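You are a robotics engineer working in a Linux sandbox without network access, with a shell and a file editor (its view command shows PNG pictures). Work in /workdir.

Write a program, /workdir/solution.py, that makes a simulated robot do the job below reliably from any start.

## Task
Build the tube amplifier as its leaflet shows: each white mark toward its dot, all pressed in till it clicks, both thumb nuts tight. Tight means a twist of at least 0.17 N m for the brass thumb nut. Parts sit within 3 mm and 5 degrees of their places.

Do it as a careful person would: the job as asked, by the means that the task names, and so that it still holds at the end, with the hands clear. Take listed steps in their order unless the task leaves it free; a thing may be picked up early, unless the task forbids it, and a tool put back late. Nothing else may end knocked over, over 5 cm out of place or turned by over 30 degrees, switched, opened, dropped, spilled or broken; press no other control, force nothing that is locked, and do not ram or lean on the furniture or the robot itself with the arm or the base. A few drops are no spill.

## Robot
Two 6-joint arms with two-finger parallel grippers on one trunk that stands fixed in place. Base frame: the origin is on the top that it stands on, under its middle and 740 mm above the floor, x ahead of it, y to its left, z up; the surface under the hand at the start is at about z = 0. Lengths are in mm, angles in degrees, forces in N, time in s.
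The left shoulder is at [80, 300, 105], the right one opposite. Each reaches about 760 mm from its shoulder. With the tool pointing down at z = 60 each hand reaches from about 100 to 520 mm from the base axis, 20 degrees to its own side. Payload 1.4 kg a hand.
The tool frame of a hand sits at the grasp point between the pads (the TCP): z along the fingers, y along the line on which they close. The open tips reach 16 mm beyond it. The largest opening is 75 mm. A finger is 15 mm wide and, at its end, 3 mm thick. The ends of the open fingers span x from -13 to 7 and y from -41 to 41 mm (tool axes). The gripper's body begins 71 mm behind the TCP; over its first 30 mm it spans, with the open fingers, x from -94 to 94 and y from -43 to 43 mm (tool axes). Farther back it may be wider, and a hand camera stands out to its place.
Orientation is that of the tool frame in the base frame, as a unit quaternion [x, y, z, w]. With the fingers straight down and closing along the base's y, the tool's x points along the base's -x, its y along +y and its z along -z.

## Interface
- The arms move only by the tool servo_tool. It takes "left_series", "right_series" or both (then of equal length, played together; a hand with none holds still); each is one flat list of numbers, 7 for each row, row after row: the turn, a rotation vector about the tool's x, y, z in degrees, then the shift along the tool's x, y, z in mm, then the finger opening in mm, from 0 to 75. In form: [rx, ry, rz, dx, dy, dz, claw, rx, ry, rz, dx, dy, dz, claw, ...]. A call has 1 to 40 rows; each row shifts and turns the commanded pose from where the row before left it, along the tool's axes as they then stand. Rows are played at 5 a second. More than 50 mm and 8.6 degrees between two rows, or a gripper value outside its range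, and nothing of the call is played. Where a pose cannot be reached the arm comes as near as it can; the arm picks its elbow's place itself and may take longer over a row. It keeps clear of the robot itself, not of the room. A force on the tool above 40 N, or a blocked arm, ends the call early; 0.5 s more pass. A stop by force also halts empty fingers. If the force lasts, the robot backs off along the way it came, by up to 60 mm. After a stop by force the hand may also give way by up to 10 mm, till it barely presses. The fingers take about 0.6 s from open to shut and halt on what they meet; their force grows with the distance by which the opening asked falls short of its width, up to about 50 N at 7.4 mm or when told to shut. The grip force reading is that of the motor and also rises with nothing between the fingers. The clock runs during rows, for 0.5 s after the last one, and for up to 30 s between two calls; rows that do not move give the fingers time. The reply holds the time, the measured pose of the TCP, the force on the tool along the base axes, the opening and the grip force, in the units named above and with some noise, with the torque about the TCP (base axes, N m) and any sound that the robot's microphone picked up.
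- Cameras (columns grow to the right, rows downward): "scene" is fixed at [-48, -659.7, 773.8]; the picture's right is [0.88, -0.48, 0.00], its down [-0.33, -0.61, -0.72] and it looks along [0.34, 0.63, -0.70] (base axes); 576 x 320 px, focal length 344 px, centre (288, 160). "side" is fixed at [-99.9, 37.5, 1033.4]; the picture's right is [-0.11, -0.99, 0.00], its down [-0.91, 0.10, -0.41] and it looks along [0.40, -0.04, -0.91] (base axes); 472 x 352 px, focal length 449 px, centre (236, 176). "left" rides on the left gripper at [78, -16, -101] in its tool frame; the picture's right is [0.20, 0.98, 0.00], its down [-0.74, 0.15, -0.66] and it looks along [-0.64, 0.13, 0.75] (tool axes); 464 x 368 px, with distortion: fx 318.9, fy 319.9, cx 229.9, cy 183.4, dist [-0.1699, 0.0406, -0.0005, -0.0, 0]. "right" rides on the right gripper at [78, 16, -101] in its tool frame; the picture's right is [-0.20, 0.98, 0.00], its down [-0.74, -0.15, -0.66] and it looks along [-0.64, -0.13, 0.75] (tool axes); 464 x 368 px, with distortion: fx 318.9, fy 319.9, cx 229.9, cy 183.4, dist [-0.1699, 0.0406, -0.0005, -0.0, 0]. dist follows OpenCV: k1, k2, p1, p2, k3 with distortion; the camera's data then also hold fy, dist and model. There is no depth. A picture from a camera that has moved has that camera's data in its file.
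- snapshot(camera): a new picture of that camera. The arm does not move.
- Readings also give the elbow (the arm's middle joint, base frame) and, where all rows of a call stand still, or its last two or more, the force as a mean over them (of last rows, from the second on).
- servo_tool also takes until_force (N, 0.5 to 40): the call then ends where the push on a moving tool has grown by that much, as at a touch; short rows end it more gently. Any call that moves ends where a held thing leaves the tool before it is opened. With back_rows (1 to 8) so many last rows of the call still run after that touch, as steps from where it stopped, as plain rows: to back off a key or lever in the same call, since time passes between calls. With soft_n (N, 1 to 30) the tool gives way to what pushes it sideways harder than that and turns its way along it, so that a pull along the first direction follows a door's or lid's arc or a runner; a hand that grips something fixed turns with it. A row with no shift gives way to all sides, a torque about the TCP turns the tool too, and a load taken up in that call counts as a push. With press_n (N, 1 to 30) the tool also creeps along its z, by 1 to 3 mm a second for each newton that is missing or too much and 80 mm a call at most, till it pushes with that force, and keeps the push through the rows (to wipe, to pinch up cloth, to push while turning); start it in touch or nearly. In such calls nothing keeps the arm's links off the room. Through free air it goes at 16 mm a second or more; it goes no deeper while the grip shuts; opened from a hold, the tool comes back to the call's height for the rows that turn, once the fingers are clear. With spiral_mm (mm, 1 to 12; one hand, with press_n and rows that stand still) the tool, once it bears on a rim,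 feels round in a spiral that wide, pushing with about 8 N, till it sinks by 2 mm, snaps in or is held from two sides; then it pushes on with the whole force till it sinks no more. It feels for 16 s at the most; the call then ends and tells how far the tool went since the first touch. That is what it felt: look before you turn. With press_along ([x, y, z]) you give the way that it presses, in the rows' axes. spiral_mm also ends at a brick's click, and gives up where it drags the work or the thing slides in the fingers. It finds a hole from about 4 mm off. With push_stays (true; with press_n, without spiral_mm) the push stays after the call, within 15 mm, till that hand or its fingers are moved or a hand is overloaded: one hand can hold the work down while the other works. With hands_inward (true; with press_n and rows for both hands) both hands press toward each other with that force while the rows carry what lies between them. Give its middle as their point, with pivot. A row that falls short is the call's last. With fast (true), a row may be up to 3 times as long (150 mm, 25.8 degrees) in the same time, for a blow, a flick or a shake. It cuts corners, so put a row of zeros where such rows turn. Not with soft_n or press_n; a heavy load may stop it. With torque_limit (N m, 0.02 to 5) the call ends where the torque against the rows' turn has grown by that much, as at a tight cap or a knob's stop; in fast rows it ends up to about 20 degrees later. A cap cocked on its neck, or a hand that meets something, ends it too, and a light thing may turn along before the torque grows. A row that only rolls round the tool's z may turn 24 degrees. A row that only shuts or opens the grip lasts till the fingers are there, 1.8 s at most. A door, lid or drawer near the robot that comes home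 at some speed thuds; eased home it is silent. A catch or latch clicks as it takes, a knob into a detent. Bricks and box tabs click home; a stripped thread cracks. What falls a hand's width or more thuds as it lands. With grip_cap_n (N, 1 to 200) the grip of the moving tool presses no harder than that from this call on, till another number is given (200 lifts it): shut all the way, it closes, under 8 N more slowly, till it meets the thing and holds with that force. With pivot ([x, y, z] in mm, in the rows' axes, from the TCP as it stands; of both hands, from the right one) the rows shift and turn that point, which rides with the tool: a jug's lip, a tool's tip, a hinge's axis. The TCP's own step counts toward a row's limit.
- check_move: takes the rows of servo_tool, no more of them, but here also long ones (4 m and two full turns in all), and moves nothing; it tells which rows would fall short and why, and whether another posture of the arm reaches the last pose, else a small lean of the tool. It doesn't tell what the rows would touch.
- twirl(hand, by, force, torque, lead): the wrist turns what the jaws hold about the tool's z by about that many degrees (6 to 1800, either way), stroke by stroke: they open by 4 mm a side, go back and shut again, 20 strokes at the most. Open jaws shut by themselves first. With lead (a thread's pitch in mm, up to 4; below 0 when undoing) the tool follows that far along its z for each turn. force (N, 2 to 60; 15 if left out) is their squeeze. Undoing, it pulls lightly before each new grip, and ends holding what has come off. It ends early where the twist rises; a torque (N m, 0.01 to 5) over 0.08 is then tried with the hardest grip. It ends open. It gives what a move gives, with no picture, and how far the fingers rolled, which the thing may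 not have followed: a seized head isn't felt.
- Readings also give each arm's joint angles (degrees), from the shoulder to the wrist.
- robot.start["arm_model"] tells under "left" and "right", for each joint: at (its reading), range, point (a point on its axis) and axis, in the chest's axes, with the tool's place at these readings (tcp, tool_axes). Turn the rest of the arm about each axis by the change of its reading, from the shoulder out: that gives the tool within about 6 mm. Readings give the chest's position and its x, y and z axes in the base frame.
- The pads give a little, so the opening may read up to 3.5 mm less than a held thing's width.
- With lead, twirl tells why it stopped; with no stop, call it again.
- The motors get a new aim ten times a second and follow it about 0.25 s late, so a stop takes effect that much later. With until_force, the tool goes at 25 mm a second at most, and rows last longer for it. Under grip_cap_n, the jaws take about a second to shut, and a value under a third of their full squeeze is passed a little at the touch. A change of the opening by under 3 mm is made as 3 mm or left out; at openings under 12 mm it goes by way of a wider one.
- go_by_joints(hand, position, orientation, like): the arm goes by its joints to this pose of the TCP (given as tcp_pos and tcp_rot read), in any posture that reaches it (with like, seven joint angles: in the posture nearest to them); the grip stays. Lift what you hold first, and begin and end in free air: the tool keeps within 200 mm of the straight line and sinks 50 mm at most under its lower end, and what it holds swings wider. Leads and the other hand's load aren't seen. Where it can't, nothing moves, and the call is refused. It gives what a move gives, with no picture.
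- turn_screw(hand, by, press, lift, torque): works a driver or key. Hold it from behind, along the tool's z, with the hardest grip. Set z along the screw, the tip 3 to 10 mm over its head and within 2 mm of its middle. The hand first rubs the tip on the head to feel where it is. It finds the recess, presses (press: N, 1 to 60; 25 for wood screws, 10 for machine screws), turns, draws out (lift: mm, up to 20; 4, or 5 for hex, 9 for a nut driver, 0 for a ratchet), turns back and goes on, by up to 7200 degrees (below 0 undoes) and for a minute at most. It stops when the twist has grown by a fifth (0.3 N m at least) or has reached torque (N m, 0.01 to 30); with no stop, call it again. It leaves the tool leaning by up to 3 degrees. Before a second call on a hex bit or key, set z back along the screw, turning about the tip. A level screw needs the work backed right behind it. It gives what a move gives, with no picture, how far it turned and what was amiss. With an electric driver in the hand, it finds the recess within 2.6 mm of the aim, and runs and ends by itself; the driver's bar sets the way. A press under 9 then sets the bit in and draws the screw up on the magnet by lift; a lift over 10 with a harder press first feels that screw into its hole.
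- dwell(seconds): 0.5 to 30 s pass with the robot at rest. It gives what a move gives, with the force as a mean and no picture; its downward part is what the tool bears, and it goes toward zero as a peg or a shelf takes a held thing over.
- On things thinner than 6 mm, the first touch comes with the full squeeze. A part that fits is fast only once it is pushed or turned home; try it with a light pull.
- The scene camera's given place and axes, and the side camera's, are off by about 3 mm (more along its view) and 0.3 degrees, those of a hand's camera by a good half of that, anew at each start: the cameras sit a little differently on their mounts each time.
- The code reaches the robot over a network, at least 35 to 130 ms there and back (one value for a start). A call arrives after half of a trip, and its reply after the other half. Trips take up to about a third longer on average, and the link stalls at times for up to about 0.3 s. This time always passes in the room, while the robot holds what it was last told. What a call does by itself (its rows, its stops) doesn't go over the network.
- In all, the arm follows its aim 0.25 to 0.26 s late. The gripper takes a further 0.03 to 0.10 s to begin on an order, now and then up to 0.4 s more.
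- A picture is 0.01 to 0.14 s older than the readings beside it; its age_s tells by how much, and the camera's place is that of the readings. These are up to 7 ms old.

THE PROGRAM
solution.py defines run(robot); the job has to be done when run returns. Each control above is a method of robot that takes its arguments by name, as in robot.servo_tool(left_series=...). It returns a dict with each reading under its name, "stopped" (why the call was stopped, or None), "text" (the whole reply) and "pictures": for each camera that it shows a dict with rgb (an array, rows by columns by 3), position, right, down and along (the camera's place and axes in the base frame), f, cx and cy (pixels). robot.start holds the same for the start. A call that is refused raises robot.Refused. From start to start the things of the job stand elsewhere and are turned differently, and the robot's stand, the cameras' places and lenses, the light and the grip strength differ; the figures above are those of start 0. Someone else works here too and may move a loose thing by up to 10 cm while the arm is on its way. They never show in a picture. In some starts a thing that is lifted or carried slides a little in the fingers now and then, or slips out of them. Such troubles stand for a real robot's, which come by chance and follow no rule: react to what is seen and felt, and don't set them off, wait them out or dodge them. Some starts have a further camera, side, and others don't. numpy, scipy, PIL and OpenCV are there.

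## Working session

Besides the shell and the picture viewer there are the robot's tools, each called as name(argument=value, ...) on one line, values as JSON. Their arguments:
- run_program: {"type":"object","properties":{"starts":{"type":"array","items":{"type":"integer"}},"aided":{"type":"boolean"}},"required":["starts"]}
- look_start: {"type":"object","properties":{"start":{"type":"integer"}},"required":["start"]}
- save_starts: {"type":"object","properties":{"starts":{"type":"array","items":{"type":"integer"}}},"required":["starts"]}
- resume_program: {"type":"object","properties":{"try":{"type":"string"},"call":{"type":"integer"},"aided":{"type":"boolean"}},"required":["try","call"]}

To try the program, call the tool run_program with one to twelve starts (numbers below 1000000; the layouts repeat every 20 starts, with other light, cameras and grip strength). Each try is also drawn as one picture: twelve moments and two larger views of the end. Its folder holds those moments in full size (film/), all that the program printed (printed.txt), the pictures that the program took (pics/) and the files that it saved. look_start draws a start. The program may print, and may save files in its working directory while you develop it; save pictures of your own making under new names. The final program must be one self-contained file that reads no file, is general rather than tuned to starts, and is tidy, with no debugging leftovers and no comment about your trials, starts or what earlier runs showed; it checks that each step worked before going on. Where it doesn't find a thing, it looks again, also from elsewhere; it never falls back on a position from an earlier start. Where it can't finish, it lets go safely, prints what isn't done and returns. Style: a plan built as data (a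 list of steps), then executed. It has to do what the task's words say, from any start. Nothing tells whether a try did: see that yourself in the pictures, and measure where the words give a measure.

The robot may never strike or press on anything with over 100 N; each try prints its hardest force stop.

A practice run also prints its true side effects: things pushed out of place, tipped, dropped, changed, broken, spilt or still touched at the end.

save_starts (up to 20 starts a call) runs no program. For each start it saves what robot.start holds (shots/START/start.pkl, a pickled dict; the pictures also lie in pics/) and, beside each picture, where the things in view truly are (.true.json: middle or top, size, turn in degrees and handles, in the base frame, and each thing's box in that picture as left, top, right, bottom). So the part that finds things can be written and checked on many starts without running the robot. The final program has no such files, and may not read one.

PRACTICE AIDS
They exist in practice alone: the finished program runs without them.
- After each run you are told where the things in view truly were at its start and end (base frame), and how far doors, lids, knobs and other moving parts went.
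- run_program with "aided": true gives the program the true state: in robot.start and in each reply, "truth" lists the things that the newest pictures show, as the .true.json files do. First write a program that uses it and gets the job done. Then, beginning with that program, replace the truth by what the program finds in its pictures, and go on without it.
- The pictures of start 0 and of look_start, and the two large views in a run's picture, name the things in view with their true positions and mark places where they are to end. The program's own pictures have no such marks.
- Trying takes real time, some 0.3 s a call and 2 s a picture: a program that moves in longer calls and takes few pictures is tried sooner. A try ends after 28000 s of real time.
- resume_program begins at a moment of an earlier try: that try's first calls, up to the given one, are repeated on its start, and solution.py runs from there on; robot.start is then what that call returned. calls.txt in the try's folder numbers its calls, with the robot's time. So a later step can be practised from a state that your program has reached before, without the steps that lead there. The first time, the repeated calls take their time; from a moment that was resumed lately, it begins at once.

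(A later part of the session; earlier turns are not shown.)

```bash
cd /workdir && cat build.sh && wc -l src/*.py && cat src/h_hands.py src/z_run.py
```

```text
#!/bin/bash
# build.sh [files after src/[a-y]*.py]; "final" = no hooks
cd /workdir
if [ "$1" = final ]; then python3 dev/final.py; else cat src/[a-y]_*.py "${@:-src/z_run.py}" dev/hooks.py > solution.py; fi
cat src/[a-y]_*.py > dev/lib.py; python3 -m py_compile solution.py
   125 src/a_base.py
   255 src/b_arm.py
   248 src/c_view.py
   110 src/d_chassis.py
   273 src/e_parts.py
   246 src/e_search.py
   115 src/f_space.py
   303 src/g_bench.py
   606 src/h_hands.py
   215 src/i_guard.py
   193 src/j_nuts.py
    66 src/z_run.py
  2755 total
# ---------------------------------------------------------------- taking and fitting parts

# The point between the pads through which a held part's axis runs, and the finger tips' low edge.
PAD, TIP = np.array([1.0, 0.0, 8.0]), np.array([7.0, 0.0, 16.0])
# Shifts (toward the rear, to the left) and turns with which a part that does not go in is tried.
TRIES = [(0, 0, 0), (0, 0, 0), (1.5, 0, 0), (-1.5, 0, 0), (0, 1.3, 2), (0, -1.3, -2), (3, 0, 2),
         (-3, 0, -2), (1.8, 1.5, -3), (-1.8, -1.5, 3), (1.8, -1.5, 0), (-1.8, 1.5, 0)]
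# The forces in N with which a part is pressed till it clicks.
FORCES = (14, 18, 22, 26, 30, 34, 38)
# Places in the chassis' frame where a part may be set down for a new grasp.
STAGES = [(-150, 0, 0), (-150, 45, 0), (-150, -45, 0), (-230, 50, 0), (-230, -50, 0),
          *((x, y, 0) for x in (-90, -150) for y in (230, -230, 300, -300))]


@dataclass(frozen=True)
class Slot:
    """Where a part belongs, in the chassis' frame."""
    kind: Kind
    place: tuple
    seat: float                     # the height of the part when it is home
    rim: float                      # how much higher it stands when it is caught on the rim
    over: float = 0.0               # how much higher still it has to come in
    clicks: bool = True

    def __str__(self):
        side = "left " if self.place[1] > 0 else "right " if self.place[1] < 0 else "middle "
        return side * (KIT[self.kind] > 1) + self.kind.name


@dataclass
class Way:
    """How a part is to be carried: the hand's pose in the part's frame, and where the part ends."""
    cost: float
    arm: Arm = None
    part: Part = None
    grasp: np.ndarray = None
    goal: np.ndarray = None
    spin: float = 0.0               # by how much a squat part is taken to be turned


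def grasp_of(kind, yaw, lean):
    """A hand's pose in the frame of the part that it holds."""
    return tool_pose(UP * kind.grip, yaw, lean) @ frame(-PAD)


def squared_up(kind, hold):
    """A part's pose in the hand once the pads have centred it."""
    axis = hold[:3, 2] * [1, 0, 1]
    rotation = turn(np.degrees(np.cross(hold[:3, 2], axis / np.linalg.norm(axis)))) @ hold[:3, :3]
    if kind.square:
        rotation = rotation @ turn(UP * ((bearing(rotation[1]) + 45) % 90 - 45))
    middle = carry(hold, UP * kind.grip) * [1, 0, 1]
    return frame(middle - rotation[:, 2] * kind.grip, rotation)


def fit_held(view, kind, hold, pillars=()):
    """A held part as the picture has it, near the pose that it had in the hand."""
    pose, across = view.tool @ hold, view.tool[:3, 1]
    axes = np.array([np.cross(across, pose[:3, 2]), across, pose[:3, 2]])
    swing = np.radians(np.cross(np.eye(3), pose[:3, 2] * kind.grip)).T
    spread = np.array([1.2, 2.0, 1.2, 0.5, 1.2, 1.0 if kind.square else 3.0])
    whiten = np.block([[axes, axes @ swing], [np.zeros((3, 3)), axes]]) / spread[:, None]
    depth = np.r_[unit(pose[:3, 3] - view.eye), 0, 0, 0] / (0.025 * kind.height)
    return fit_part(view, kind.lifted, pose, np.vstack([whiten, depth]), pillars)


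def slid_holds(view, kind, hold, count=5):
    """The likeliest poses in the hand of a part that has slid and swung between the pads."""
    shape = kind.lifted.body(carry(inverse(view.tool @ hold), view.eye), 4.0)
    slides = grid((-15, 15), (0, 0), (-15, 24), spacing=1.0)
    middle, found = frame(carry(hold, UP * kind.grip)), []
    unlikely = 0.02 * np.abs(slides @ hold[:3, :2]).sum(1) + 0.002 * np.abs(slides @ hold[:3, 2])
    for swing in range(-30, 31, 3):
        swung = nudged(middle, np.array([0, 0, 0, 0, swing, 0])) @ inverse(middle) @ hold
        ends = (carry(swung, shape[:, :3] + step * shape[:, 3:]) for step in (0, 0.5))
        points, onward = (carry(view.tool, end + slides[:, None]) for end in ends)
        doubts = unlikely + 0.003 * abs(swing)
        scores = matches(view, points, onward) - doubts
        best = scores.argmax()
        found.append((scores[best], shifted(swung, slides[best]), doubts[best]))
    return [entry[1:] for entry in sorted(found, key=lambda entry: -entry[0])[:count]]


class Hands(Bench):
    """Takes parts and sets them down."""

    def __init__(self, robot, slots):
        super().__init__(robot)
        self.slots = slots
        # The grasp that was last attempted, and the poses at which a hand has had trouble.
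        self.attempted, self.shunned = np.eye(4), []

    def part_in(self, slot):
        return next((part for part in self.beneath(self.on_chassis(*slot.place))
                     if part.kind is slot.kind and part.fitted), None)

    def parts_for(self, slot):
        """The loose parts, from the one that has the slot's rank from right to left on."""
        rank = sum(other.kind is slot.kind and other.place[1] < slot.place[1]
                   and not self.part_in(other) for other in self.slots)
        parts = sorted(self.loose(slot.kind), key=lambda part: self.from_chassis(part.place)[1])
        if self.lacking(slot.kind):
            raise Trouble("a %s is not to be found" % slot.kind.name)
        return sorted(parts, key=lambda part: abs(parts.index(part) - rank))

    def awkwardness(self, arm, pose, opening, rise, blocks):
        """How awkward it is for a hand to be at this pose, and to come and go from above."""
        x, y, _ = self.from_chassis(pose[:3, 3])
        if (y * arm.side < (-90 if x > -110 else -160) or not arm.chain.reaches(pose, 4.0)
                or not arm.chain.reaches(shifted(pose, UP * rise))):
            return np.inf
        room = room_for(arm, pose, hand_points(arm, opening), blocks)
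        shun = sum(np.exp(-np.sum((gap(pose, other) / np.repeat([50, 15], 3)) ** 2))
                   for other in self.shunned)
        return np.inf if room < 3 else 0.25 * max(0.0, 12.0 - room) ** 2 + 4 * shun

    def strain(self, arm, pose, point):
        """How far the wrist is wound by pressing down at a point."""
        joints = arm.chain.joints_for(pose)
        wound = arm.chain.wound(joints, point - pose[:3, 3], -35.0 * UP)
        return np.linalg.norm(wound[3:]) if arm.chain.margin(joints + wound) > 1 else np.inf

    def askew(self, pose):
        return wrap(yaw_of(pose) - yaw_of(self.chassis))

    def choose_grasp(self, arm, part, home, rise, least_lean=6):
        """The easiest way for an arm to bring a part to a pose, coming in from rise above it."""
        kind, blocks = part.kind, self.things(part, *self.beneath(home)) + self.racks()
        spin = 0.0 if kind.marked else -self.askew(part.pose)
        start, best = upright(part.place, yaw_of(part.pose) + spin), Way(np.inf)
        yaws = np.arange(-180, 180, 90 if kind.square else 10)
        for lean in range(least_lean, 46, 4):
            takes, gives = np.full((2, len(yaws)), np.inf)
            for (costs, pose, up), (i, yaw) in itertools.product(
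                    ((takes, start, 35), (gives, home, rise)), enumerate(yaws)):
                hand = pose @ grasp_of(kind, yaw, lean)
                aside = abs(self.askew(hand))
                if aside < 99:
                    costs[i] = (((aside / 40) ** 2 + bool(kind.stripe) * (aside / 30) ** 4) / 2
                                + self.awkwardness(arm, hand, kind.width + 16, up, blocks))
                if costs is gives and np.isfinite(costs[i]):
                    costs[i] += self.strain(arm, hand, home[:3, 3])
            for (i, take), (j, give) in itertools.product(enumerate(takes), enumerate(gives)):
                if (i == j or not kind.marked) and take + give < best.cost:
                    best = Way(take + give, arm, part, grasp_of(kind, yaws[i] + spin, lean),
                               home @ upright((0, 0, 0), yaws[j] - yaws[i] - spin))
        return best

    def best_way(self, part, *goal):
        ways = (self.choose_grasp(arm, part, *goal) for arm in self.arms.values())
        return min(ways, key=lambda way: way.cost)

    def stages(self, part):
        """The free poses at which a part can be stood, with its mark turned more to the front."""
        kind, others = part.kind, self.things(part)
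        places = [other.place for other in self.layout if other.kind is kind and kind.racked]
        places += list(self.ground(carry(self.chassis, STAGES)) + UP * kind.spigot)
        places = [place for place in places
                  if beside(place[None], others)[0].min() > kind.radius + 8]
        return [upright(place, yaw_of(self.chassis) + share * self.askew(part.pose))
                for share in ((0, 0.5) if kind.marked else (0,)) for place in places]

    def restage(self, part, *goal):
        """Moves a part to a place from which a hand can bring it to its goal."""
        for stage in self.stages(part):
            way, pose = self.best_way(part, stage, 30), part.pose
            if way.arm:
                part.pose = way.goal
                onward, part.pose = self.best_way(part, *goal), pose
                if onward.arm:
                    self.pick(way)
                    self.set_down(way.arm, way.goal)
                    return
        raise Trouble("there is no way to hold the %s" % part.kind.name)

    def open_poses(self, part, tilt):
        """Poses at a tilt, on the mat or on the table between the arms, for which there is room."""
        kind, blocks, poses = part.kind, self.things(part) + self.racks(), []
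        mat = grid((-180, 60), (-390, 390), (0, 0), spacing=30)
        table = grid((-250, -220), (-150, 150), (0, 0), spacing=30)
        places = carry(self.chassis, np.vstack([mat, table]))
        for place, heading in itertools.product(self.ground(places), range(0, 360, 30)):
            pose = toppled(kind, place, heading, tilt)
            hull = carry(pose, kind.hull())
            levels = self.ground(hull)[:, 2]
            if levels.max() == levels.min() <= MAT_Z and beside(hull, blocks)[0].min() > 8:
                rise = kind.resting(tilt) if tilt else kind.height / 2 + kind.spigot
                poses.append(shifted(pose, UP * rise))
        return poses

    def handy(self, part, pose):
        """Whether a hand could take a part that stood at a pose's place."""
        kind, blocks = part.kind, self.things(part)
        hand = upright(pose[:3, 3], yaw_of(self.chassis)) @ grasp_of(kind, 0, 14)
        return any(self.awkwardness(arm, hand, kind.width + 16, 35, blocks) < 10
                   for arm in self.arms.values())

    def cramp(self, arm, pose, kind, blocks):
        """How awkward a pose is for a hand that comes close to the ground."""
        if not -39 < lean_of(pose) < 69 or abs(self.askew(pose)) > 140:
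            return np.inf
        opening = kind.width + 16
        points = hand_points(arm, opening)
        sag = 0.05 * np.linalg.norm((points - TIP)[:, [0, 2]], axis=1, keepdims=True)
        if clearance(carry(pose, points) - UP * sag, self.supports()) < 1:
            return np.inf
        cost = self.awkwardness(arm, pose, opening, 35, blocks)
        if np.isfinite(cost):
            cost += np.sum(((arm.chain.solve(pose) - arm.chain.home) / 50) ** 2)
            cost += 10 * (not arm.chain.reaches(pose, 10.0))
        return cost

    def fallen_grasps(self, part, pose, leans):
        """The ways to take a part from where it would lie, with the hand at these leans."""
        kind, blocks, ways = part.kind, self.things(part), []
        alongs = (-3, -7, -10) if kind.solids else (0, 12, -12)
        for arm, side, lean, along in itertools.product(self.arms.values(), (1, -1), leans, alongs):
            grasp = grasp_of(kind, 90 - 90 * side, lean + side * tilt_of(pose))
            grasp = frame((min(0.0, kind.girth - 12.5), 0, along)) @ grasp
            cost = self.cramp(arm, pose @ grasp, kind, blocks) + abs(along) / 2
            ways.append(Way(cost, arm, part, grasp))
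        return [way for way in ways if np.isfinite(way.cost)]

    def beds(self, part, tilt):
        """The open poses at a tilt from which a hand can take a part on, with the costs of that."""
        poses = self.open_poses(part, tilt)
        if tilt < 45:
            return [(0, pose) for pose in poses if self.handy(part, pose)]
        return [(way.cost, pose) for pose in poses for way in self.fallen_grasps(part, pose, [-34])
                if lean_of(way.grasp) > 0]

    def easiest(self, ways, goals):
        """The easiest of the ways, carried on to one of the goals, which come with their costs."""
        best = Way(np.inf)
        for way in sorted(ways, key=lambda way: way.cost):
            blocks = self.things(way.part)
            for cost, goal in goals:
                cost += way.cost
                if cost < best.cost:
                    cost += self.cramp(way.arm, goal @ way.grasp, way.part.kind, blocks)
                    best = replace(way, cost=cost, goal=goal) if cost < best.cost else best
        return best

    def way_up(self, part):
        """The way to stand a fallen part up; or else to lay it so that there is one.

        A squat part is let go of before it has quite come round, and tips the rest of the way.
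        Where it can't be held square, it is pinched askew and laid in the open.
        """
        kind, leans = part.kind, range(-38, 47, 4)
        square = self.fallen_grasps(part, part.pose, leans)
        askew = [replace(way, spin=spin) for spin in range(30, 180, 30) if kind.solids
                 for way in self.fallen_grasps(part, part.spun(spin), leans)]
        if part.overturned:
            choices = [(square + askew, kind.falls[0] + 15), (square + askew, 180)]
        else:
            choices = [(square, 25 * bool(kind.solids)), (square, kind.falls[0]),
                       (askew, tilt_of(part.pose))]
        found = (self.easiest(ways, self.beds(part, tilt)) for ways, tilt in choices if ways)
        return next((way for way in found if way.arm), None)

    def make_room(self, fallen):
        """The way to take a loose part that stands close to a fallen one elsewhere."""
        def distance(pose):
            return np.linalg.norm(pose[:2, 3] - fallen.middle[:2])

        near = [part for part in self.standing() if distance(part.pose) < 90
                and not (part.fitted or part.lying or part.kind is BAR)]
        for part in sorted(near, key=lambda part: distance(part.pose)):
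            ways = (self.best_way(part, stage, 30)
                    for stage in self.stages(part) if distance(stage) > 130)
            way = next((way for way in ways if way.arm), None)
< truncated lines 292-378 >
        """Takes a part and lifts it clear."""
        arm, part = way.arm, way.part
        kind, planned = part.kind, part.pose
        levels = [planned[2, 3]] if part.lying else kind.levels
        lowest = min(levels, key=lambda level: abs(level - planned[2, 3])) - 2.0

        def over(rise):
            pose = shifted(part.spun(way.spin), UP * (rise + max(0.0, lowest - part.place[2])))
            return pose @ way.grasp @ frame((0, -arm.middle, 0))

        say(kind.name, arm.name, round(way.cost, 1), 'yaw', round(yaw_of(part.pose @ way.grasp)), round(yaw_of(way.goal @ way.grasp)), 'lean', round(lean_of(way.grasp)), part.place)
        self.give_room(arm)
        arm.claw, high = min(arm.OPEN, kind.width + 24), over(part.overhang + 25)
        places = [high[:3, 3] - turn(UP * yaw_of(high))[:, 0] * back for back in (30, 15, 0)]
        before = within_reach(arm, places, yaw_of(high), lean_of(high), (5.0, 2.5))
        self.attempted = over(0)
        self.travel(arm, over(35) if before is None else before)
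        for rise, reach in ((20, 15), (0, 6)):
            view = arm.look()
            if not self.sight_part(view, part, reach):
                self.miss(part)
                raise Trouble("the %s is not where it was" % kind.name)
            if rise:
                self.check_neighbours(view, part)
            if abs(gap(planned, part.pose)[5]) > 15:
                raise Trouble("the %s is not turned as it was taken to be" % kind.name)
            arm.move(over(rise), step=10, rest=1)
        arm.settle(over(0), 1.2, 3)
        say('  at', gap(planned, part.pose), gap(over(0), arm.pose))
        if np.linalg.norm(gap(arm.pose, over(0))[:3]) > 5:
            raise Trouble("the hand does not get to the %s" % kind.name)
        arm.fingers(0, 4)
        if not part.fills(arm.opening):
            raise Trouble("the fingers missed the %s" % kind.name)
        hold = squared_up(kind, inverse(arm.pose) @ part.spun(way.spin))
        arm.part = part
        arm.hold = arm.taken = shifted(hold, [0, arm.middle, 0])
        arm.nudge(UP * (kind.depth + 21), step=6)
        self.sight_held(arm, arm.look())
        arm.middle += 0.6 * (carry(arm.hold, UP * kind.grip)[1] - arm.middle)
        shortfall = part.place[2] + kind.depth + 8 - (arm.pose @ arm.hold)[2, 3]
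        if shortfall > 0:
            arm.nudge(UP * shortfall, step=6)
        save_state(self, 'picked')

    def sight_held(self, arm, view):
        """Brings the pose of the part in the hand up to date."""
        part = arm.part
        kind = part.kind.fallen if part.kind.marked and not part.turned else part.model
        if not part.fills(arm.opening):
            raise Trouble("the %s is lost" % kind.name)
        if part.tumbled:
            return
        seen = fit_held(view, kind, arm.taken)
        if seen.merit < 0.7:
            needed = seen.merit + 0.15
            for hold, doubt in slid_holds(view, kind, arm.taken):
                other = fit_held(view, kind, hold)
                if other.merit - doubt > needed:
                    seen, needed = other, other.merit - doubt
                    say('  SLID', gap(arm.taken, inverse(view.tool) @ other.pose))
                    arm.taken = inverse(view.tool) @ other.pose
        say('  held', view.n, round(seen.merit, 2), gap(arm.taken, inverse(view.tool) @ seen.pose))
        if seen.merit > 0.5:
            arm.hold = inverse(view.tool) @ seen.pose

    def lower(self, arm, home, weight=1.0, rim=np.inf):
        """Lets the held part down in small steps, keeping it over its home, till it bears.

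        Well above the rim, a lag is more likely the joints' friction. The hand's aim is left
        by weight below where the hand ends.
        """
        asked = rise = gap(home, arm.pose @ arm.hold)[2]
        while rise - asked < (4.0 if rise < rim + 3 else 8.0) and asked > -1.0:
            miss = gap(arm.pose, shifted(home, UP * rise) @ inverse(arm.hold))
            arm.nudge(0.6 * miss - [0, 0, 2.5, 0, 0, 0], step=2.0)
            asked, rise = asked - 2.5, gap(home, arm.pose @ arm.hold)[2]
            say('  down', round(asked, 1), gap(home, arm.pose @ arm.hold), arm.read('contact_force'))
        arm.nudge(UP * max(0.0, rise - asked - weight))
        return rise

    def let_go(self, arm, pose):
        """Leaves the held part at a pose and draws back."""
        part = arm.part
        arm.fingers(part.kind.width + 14, 3)
        part.pose, arm.part, arm.hold = pose, None, None
        self.draw_back(arm, part.overhang + 20)

    def set_down(self, arm, pose):
        """Puts the held part down on a free place, or in a hole of its rack."""
        def hand_at(rise):
            return shifted(pose, UP * rise) @ inverse(arm.hold)

        part, depth = arm.part, arm.part.kind.depth
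        self.travel(arm, hand_at(depth + 20))
        self.sight_held(arm, arm.look())
        for x, y, _ in TRIES[1:]:
            arm.move(shifted(hand_at(depth + 6), (x, y, 0)), step=6)
            arm.settle(shifted(hand_at(depth + 6), (x, y, 0)), 1.2, 3)
            down = self.lower(arm, shifted(pose, (x, y, -5)), rim=5.0) < 10
            if down or not depth or tilt_of(pose) > 20:
                return self.let_go(arm, pose)
        self.let_go(arm, pose)
        self.miss(part)
        raise Trouble("the %s has not come down in its place" % part.kind.name)


class Fitter(Hands):
    """Fits the parts that are plugged or pushed on."""

    def sight_chassis(self, view):
        """How the chassis appears displaced in this view; None where it does not show."""
        covered = [socket for socket in SOCKETS + COLLARS if self.beneath(self.on_chassis(*socket))]
        arm = self.arms[view.hand]
        held = [Part(arm.part.kind, view.tool @ arm.hold).pillar] if arm.part else []
        fit = track_chassis(view, self.chassis, 1.0, self.pillars() + held, covered)
        say('  chassis', view.n, fit and (fit.count, round(fit.support, 2), gap(self.chassis, fit.pose)))
        return fit and fit.pose @ inverse(self.chassis)

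    def confirm_chassis(self, arm):
        """How the chassis appears displaced when it is seen from the front."""
        places = [self.on_chassis(-95, 30 * arm.side, z)[:3, 3] for z in (130, 150, 170)]
        poses = (within_reach(arm, [place], yaw_of(self.chassis), 10) for place in places)
        self.travel(arm, next((pose for pose in poses if pose is not None and clearance(
            carry(pose, hand_and_load(arm)), self.blocks()) > 10), None))
        seen = self.sight_chassis(arm.look())
        say('NOTE confirmed chassis', seen is not None)
        if seen is None:
            self.doubted = True
            raise Trouble("the chassis is not where it was")
        return seen

    def insert(self, arm, slot, home):
        """Steers the held part into its slot, till it rests there. Tells where its home is."""
        def hand_at(rise):
            return shifted(target, UP * rise) @ inverse(arm.hold)

        def approach():
            high = hand_at(start + 22)
            self.travel(arm, high if arm.chain.reaches(high) else hand_at(start + 10))

        seen, target, start = None, home, slot.rim + slot.over
        approach()
        others = self.things(*self.beneath(home))
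        for x, y, yaw in TRIES:
            for rise, within in ((start + 7, 2.5), (start + 4, 1.0)):
                view = arm.look()
                self.sight_held(arm, view)
                now = self.sight_chassis(view)
                if now is None and seen is None:
                    now = self.confirm_chassis(arm)
                    approach()
                seen = seen if now is None else now
                target = nudged(seen @ home, np.array([x, y, 0, 0, 0, yaw]))
                points = carry(hand_at(0), hand_points(arm, slot.kind.width))
                if not arm.chain.reaches(hand_at(0), 0.5) or clearance(points, others) < -1:
                    raise Trouble("the %s does not sit right in the fingers" % slot.kind.name)
                arm.settle(hand_at(rise), within)
            self.lower(arm, target, rim=slot.rim)
            if self.press(arm, target, (6, 10)) < 8 or self.link.heard("snap"):
                return target
            start = slot.rim
            arm.move(hand_at(start + 6), step=5)
        raise Trouble("the %s does not go in" % slot)

    def press(self, arm, home, forces):
        """Presses straight down, ever harder till a click. Tells how far above home the part is."""
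        rest, lever = arm.aim, home[:3, 3] - arm.pose[:3, 3]
        last, sunk, rise = 0, 0.0, gap(home, arm.pose @ arm.hold)[2]

        def push(pushes, pause=0):
            arm.play([arm.chain.loaded(rest, lever, -UP * newtons) for newtons in pushes], pause)

        for force in forces:
            if self.link.heard("snap") or rise < -9:
                break
            try:
                push(np.arange((last if sunk < 5 else 0) + 2, force + 1, 2), 1)
            except Stopped as stop:
                say('  STOP', stop)
                return gap(home, arm.pose @ arm.hold)[2]
            sunk = rise - gap(home, arm.pose @ arm.hold)[2]
            rest, last, rise = shifted(rest, -UP * sunk), force, rise - sunk
            say('  press', force, gap(home, arm.pose @ arm.hold), arm.read('contact_force'), self.link.sounds)
        rest = shifted(rest, UP * 0.08 * last)
        push(np.linspace(last, 0, 5)[1:])
        return rise

    def sight_seat(self, arm, part):
        """How far above its home a fitted part shows; None where it does not."""
        view = arm.look()
        seen = self.sight_chassis(view)
        home = part.pose if seen is None else seen @ part.pose
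        fits = (fit_part(view, part.kind, shifted(home, UP * rise), [1, 1, 2, 1, 1, 3],
                         self.pillars(part)) for rise in (0, 4, 8, 12))
        best = max(fits, key=lambda fit: fit.merit)
        say('  home', view.n, round(best.merit, 2), gap(home, best.pose))
        return gap(home, best.pose)[2] if best.merit > 0.5 else None

    def push_home(self, arm, part, forces):
        """Presses on a fitted part's top with the finger tips, where no grip can slide."""
        top, opening = carry(part.pose, UP * part.kind.height), round(0.4 * part.kind.width)
        others, choices = self.things(part, *self.beneath(part.pose)), []
        for yaw, lean in itertools.product(range(-60, 61, 15), range(6, 46, 6)):
            pose = tool_pose(top, yaw_of(self.chassis) + yaw, lean)
            pose = pose @ frame(-TIP - (0, arm.middle, 0))
            cost = self.awkwardness(arm, pose, opening, 30, others) + (yaw / 40) ** 2
            if np.isfinite(cost):
                choices.append((cost + self.strain(arm, pose, top), len(choices), pose))
        if not choices:
            raise Trouble("no hand gets on top of the %s" % part.kind.name)
        pose = min(choices)[2]
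        self.travel(arm, shifted(pose, UP * 30))
        seen = self.sight_chassis(arm.look())
        home, arm.hold = part.pose if seen is None else seen @ part.pose, inverse(pose) @ part.pose
        arm.fingers(opening)
        arm.settle(shifted(home, UP * 18) @ inverse(arm.hold))
        self.lower(arm, home)
        self.press(arm, home, forces)
        arm.hold = None
        self.draw_back(arm, 25)
        arm.fingers(part.kind.width + 14)

    def fit(self, slot):
        """Brings a part into its slot, and sees to it that it is all the way home."""
        forces = FORCES if slot.clicks else FORCES[:3]
        if not self.part_in(slot):
            way = self.fetch(slot, slot.rim + slot.over + 12)
            self.link.sounds.clear()
            self.press(way.arm, self.insert(way.arm, slot, way.goal), forces)
            say('RESULT', slot, self.link.sounds)
            way.part.fitted = True
            self.let_go(way.arm, way.goal)
        part = self.part_in(slot)
        arm = min(self.arms.values(), key=lambda arm: np.linalg.norm(arm.pose[:3, 3] - part.place))
        for pushes in range(3):
            if self.link.heard("snap"):
                return
            rise = self.sight_seat(arm, part)
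            if rise is not None and rise < 2.2 and (pushes == 2 or not slot.clicks):
                return
            if pushes < 2:
                say('NOTE push home', slot, rise)
                self.push_home(arm, part, (6, 10, *forces))
        raise Trouble("the %s is not home" % slot)


# ---------------------------------------------------------------- the plan

@dataclass(frozen=True)
class Step:
    name: str
    action: Callable
    slot: Slot = None

    def take(self, builder):
        self.action(builder, *([self.slot] if self.slot else []))


def fitting(action, *slot, **more):
    slot = Slot(*slot, **more)
    return Step("fit the %s" % slot, action, slot)


# Getting ready, the leaflet's steps in their order, and clearing the hands.
PLAN = [
    Step("calibrate the arms", Builder.calibrate),
    Step("find the parts", Builder.survey),
    *(fitting(Builder.fit, TRANSFORMER, SOCKETS[i], SOCKET_Z, 14.4) for i in (0, 3)),
    *(fitting(Builder.fit, CAPACITOR, SOCKETS[i], SOCKET_Z, 14.4) for i in (2, 1)),
    fitting(Builder.fit, POWER_TUBE, SOCKETS[4], SOCKET_Z, 14.4),
    fitting(Builder.fit, RECTIFIER, SOCKETS[5], SOCKET_Z, 14.4),
    fitting(Builder.fit, POWER_TUBE, SOCKETS[6], SOCKET_Z, 14.4),
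    *(fitting(Builder.fit, SMALL_TUBE, COLLARS[i], 0.0, 12.1, over=5) for i in (2, 0, 1)),
    *(fitting(Builder.fit, SHIELD, collar, FLANGE_Z, 12.1, over=36, clicks=False)
      for collar in COLLARS),
    *(fitting(Builder.fit, KNOB, SHAFTS[i], 1.0, 14.3) for i in (1, 0)),
    fitting(Builder.fit_bar, BAR, (0, 0), POST_Z, STUD_Z - POST_Z, clicks=False),
    *(fitting(Builder.fit_nut, NUT, POSTS[i], POST_Z + BAR.height, 7.0, clicks=False)
      for i in (1, 0)),
    Step("take the hands clear", Builder.withdraw),
]
ATTEMPTS = 10


def attempt(builder, step, troubled=False):
    """Takes a step, and again after trouble or a fit that broke down. Tells whether it worked."""
    for _ in range(ATTEMPTS):
        try:
            if troubled:
                builder.recover()
            if troubled and step.slot:
                builder.look_again()
            save_state(builder, step.name)
            step.take(builder)
            return True
        except (Trouble, np.linalg.LinAlgError) as trouble:
            print("%s: %s" % (step.name, trouble))
            say('TROUBLE', step.name, trouble); on_trouble(builder)
            troubled = True
    return False


def run(robot):
    builder = Builder(robot, [step.slot for step in PLAN if step.slot])
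    steps = list(PLAN)
    steps = steps[resumed(builder):]  # dev
    while steps and attempt(builder, steps[0]):
        steps.pop(0)
    if steps and attempt(builder, steps[-1], troubled=True):
        steps.pop()
    for step in steps:
        print("not done:", step.name)
```

```bash
cd /workdir; cat dev/st.py; cat dev/x_shield_tail.py
```

```text
import sys,glob,re
for d in sorted(glob.glob('/workdir/runs/%03d_*'%int(sys.argv[1])),key=lambda d:int(d.split('start')[1])):
    L=open(d+'/out.txt').read().split('\n'); row=[]; notes=[]; last=None; tries=0
    for l in L:
        m=re.match(r'\[(\d+)\]\s+(.*)',l)
        if not m: 
            if l.strip() and len(sys.argv)>2: notes.append(l[:150])
            continue
        n,t=m.groups()
        if t.startswith('press'):
            last=t.split()[1]; tries+=last=='6'
        if t.startswith('RESULT'): row.append('%s%s%s'%(last,'' if 'snap' in t or 'shield' in t else '!','' if tries<2 else 'x%d'%tries)); tries=0
        if t.startswith(('TROUBLE','CRASH','SLID','STOP','NOTE')): notes.append('[%s] %s'%(n,t[:130]))
    print(d.split('/')[-1],' '.join(row)); print('\n'.join('     '+x for x in notes))


_S = int(__import__('os').getcwd().split('start')[-1]) if 'start' in __import__('os').getcwd() else 0
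# (collar, nominal y of the shield taken for it), in order
_CASES = [[(0, 273), (1, 198), (2, -333)], [(0, 273), (1, -333), (2, 198)], [(2, -333), (1, 273), (0, 198)], [(2, 198), (1, -333), (0, 273)]]
_Y = [0]; ATTEMPTS = 3
_pf = Hands.parts_for
def _pf2(s, slot):
    return sorted(s.loose(SHIELD), key=lambda p: abs(p.place[1] - _Y[0]))[:1] if slot.kind is SHIELD else _pf(s, slot)
Hands.parts_for = _pf2
def _shield(b, slot):
    way = b.fetch(slot, slot.rim + slot.over + 12)
    b.link.sounds.clear()
    b.press(way.arm, b.insert(way.arm, slot, way.goal), FORCES)
    say('RESULT', slot, _Y[0], b.link.sounds)
    way.part.fitted = True
    b.let_go(way.arm, way.goal)
    b.sight_seat(way.arm, way.part)
    if not b.link.heard('snap'):
        b.push_home(way.arm, way.part, (6, 10, *FORCES)); say('RESULT pushed', slot, b.link.sounds); b.sight_seat(way.arm, way.part)
def run(robot):
    b = Builder(robot, [step.slot for step in PLAN if step.slot])
    for step in PLAN[:2] + [p for p in PLAN if p.slot and p.slot.kind is SMALL_TUBE]: attempt(b, step)
    slots = [s for s in b.slots if s.kind is SHIELD]
    for i, _Y[0] in _CASES[_S % 4]: attempt(b, Step('shield %d' % i, _shield, slots[i]))
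    b.withdraw()
```

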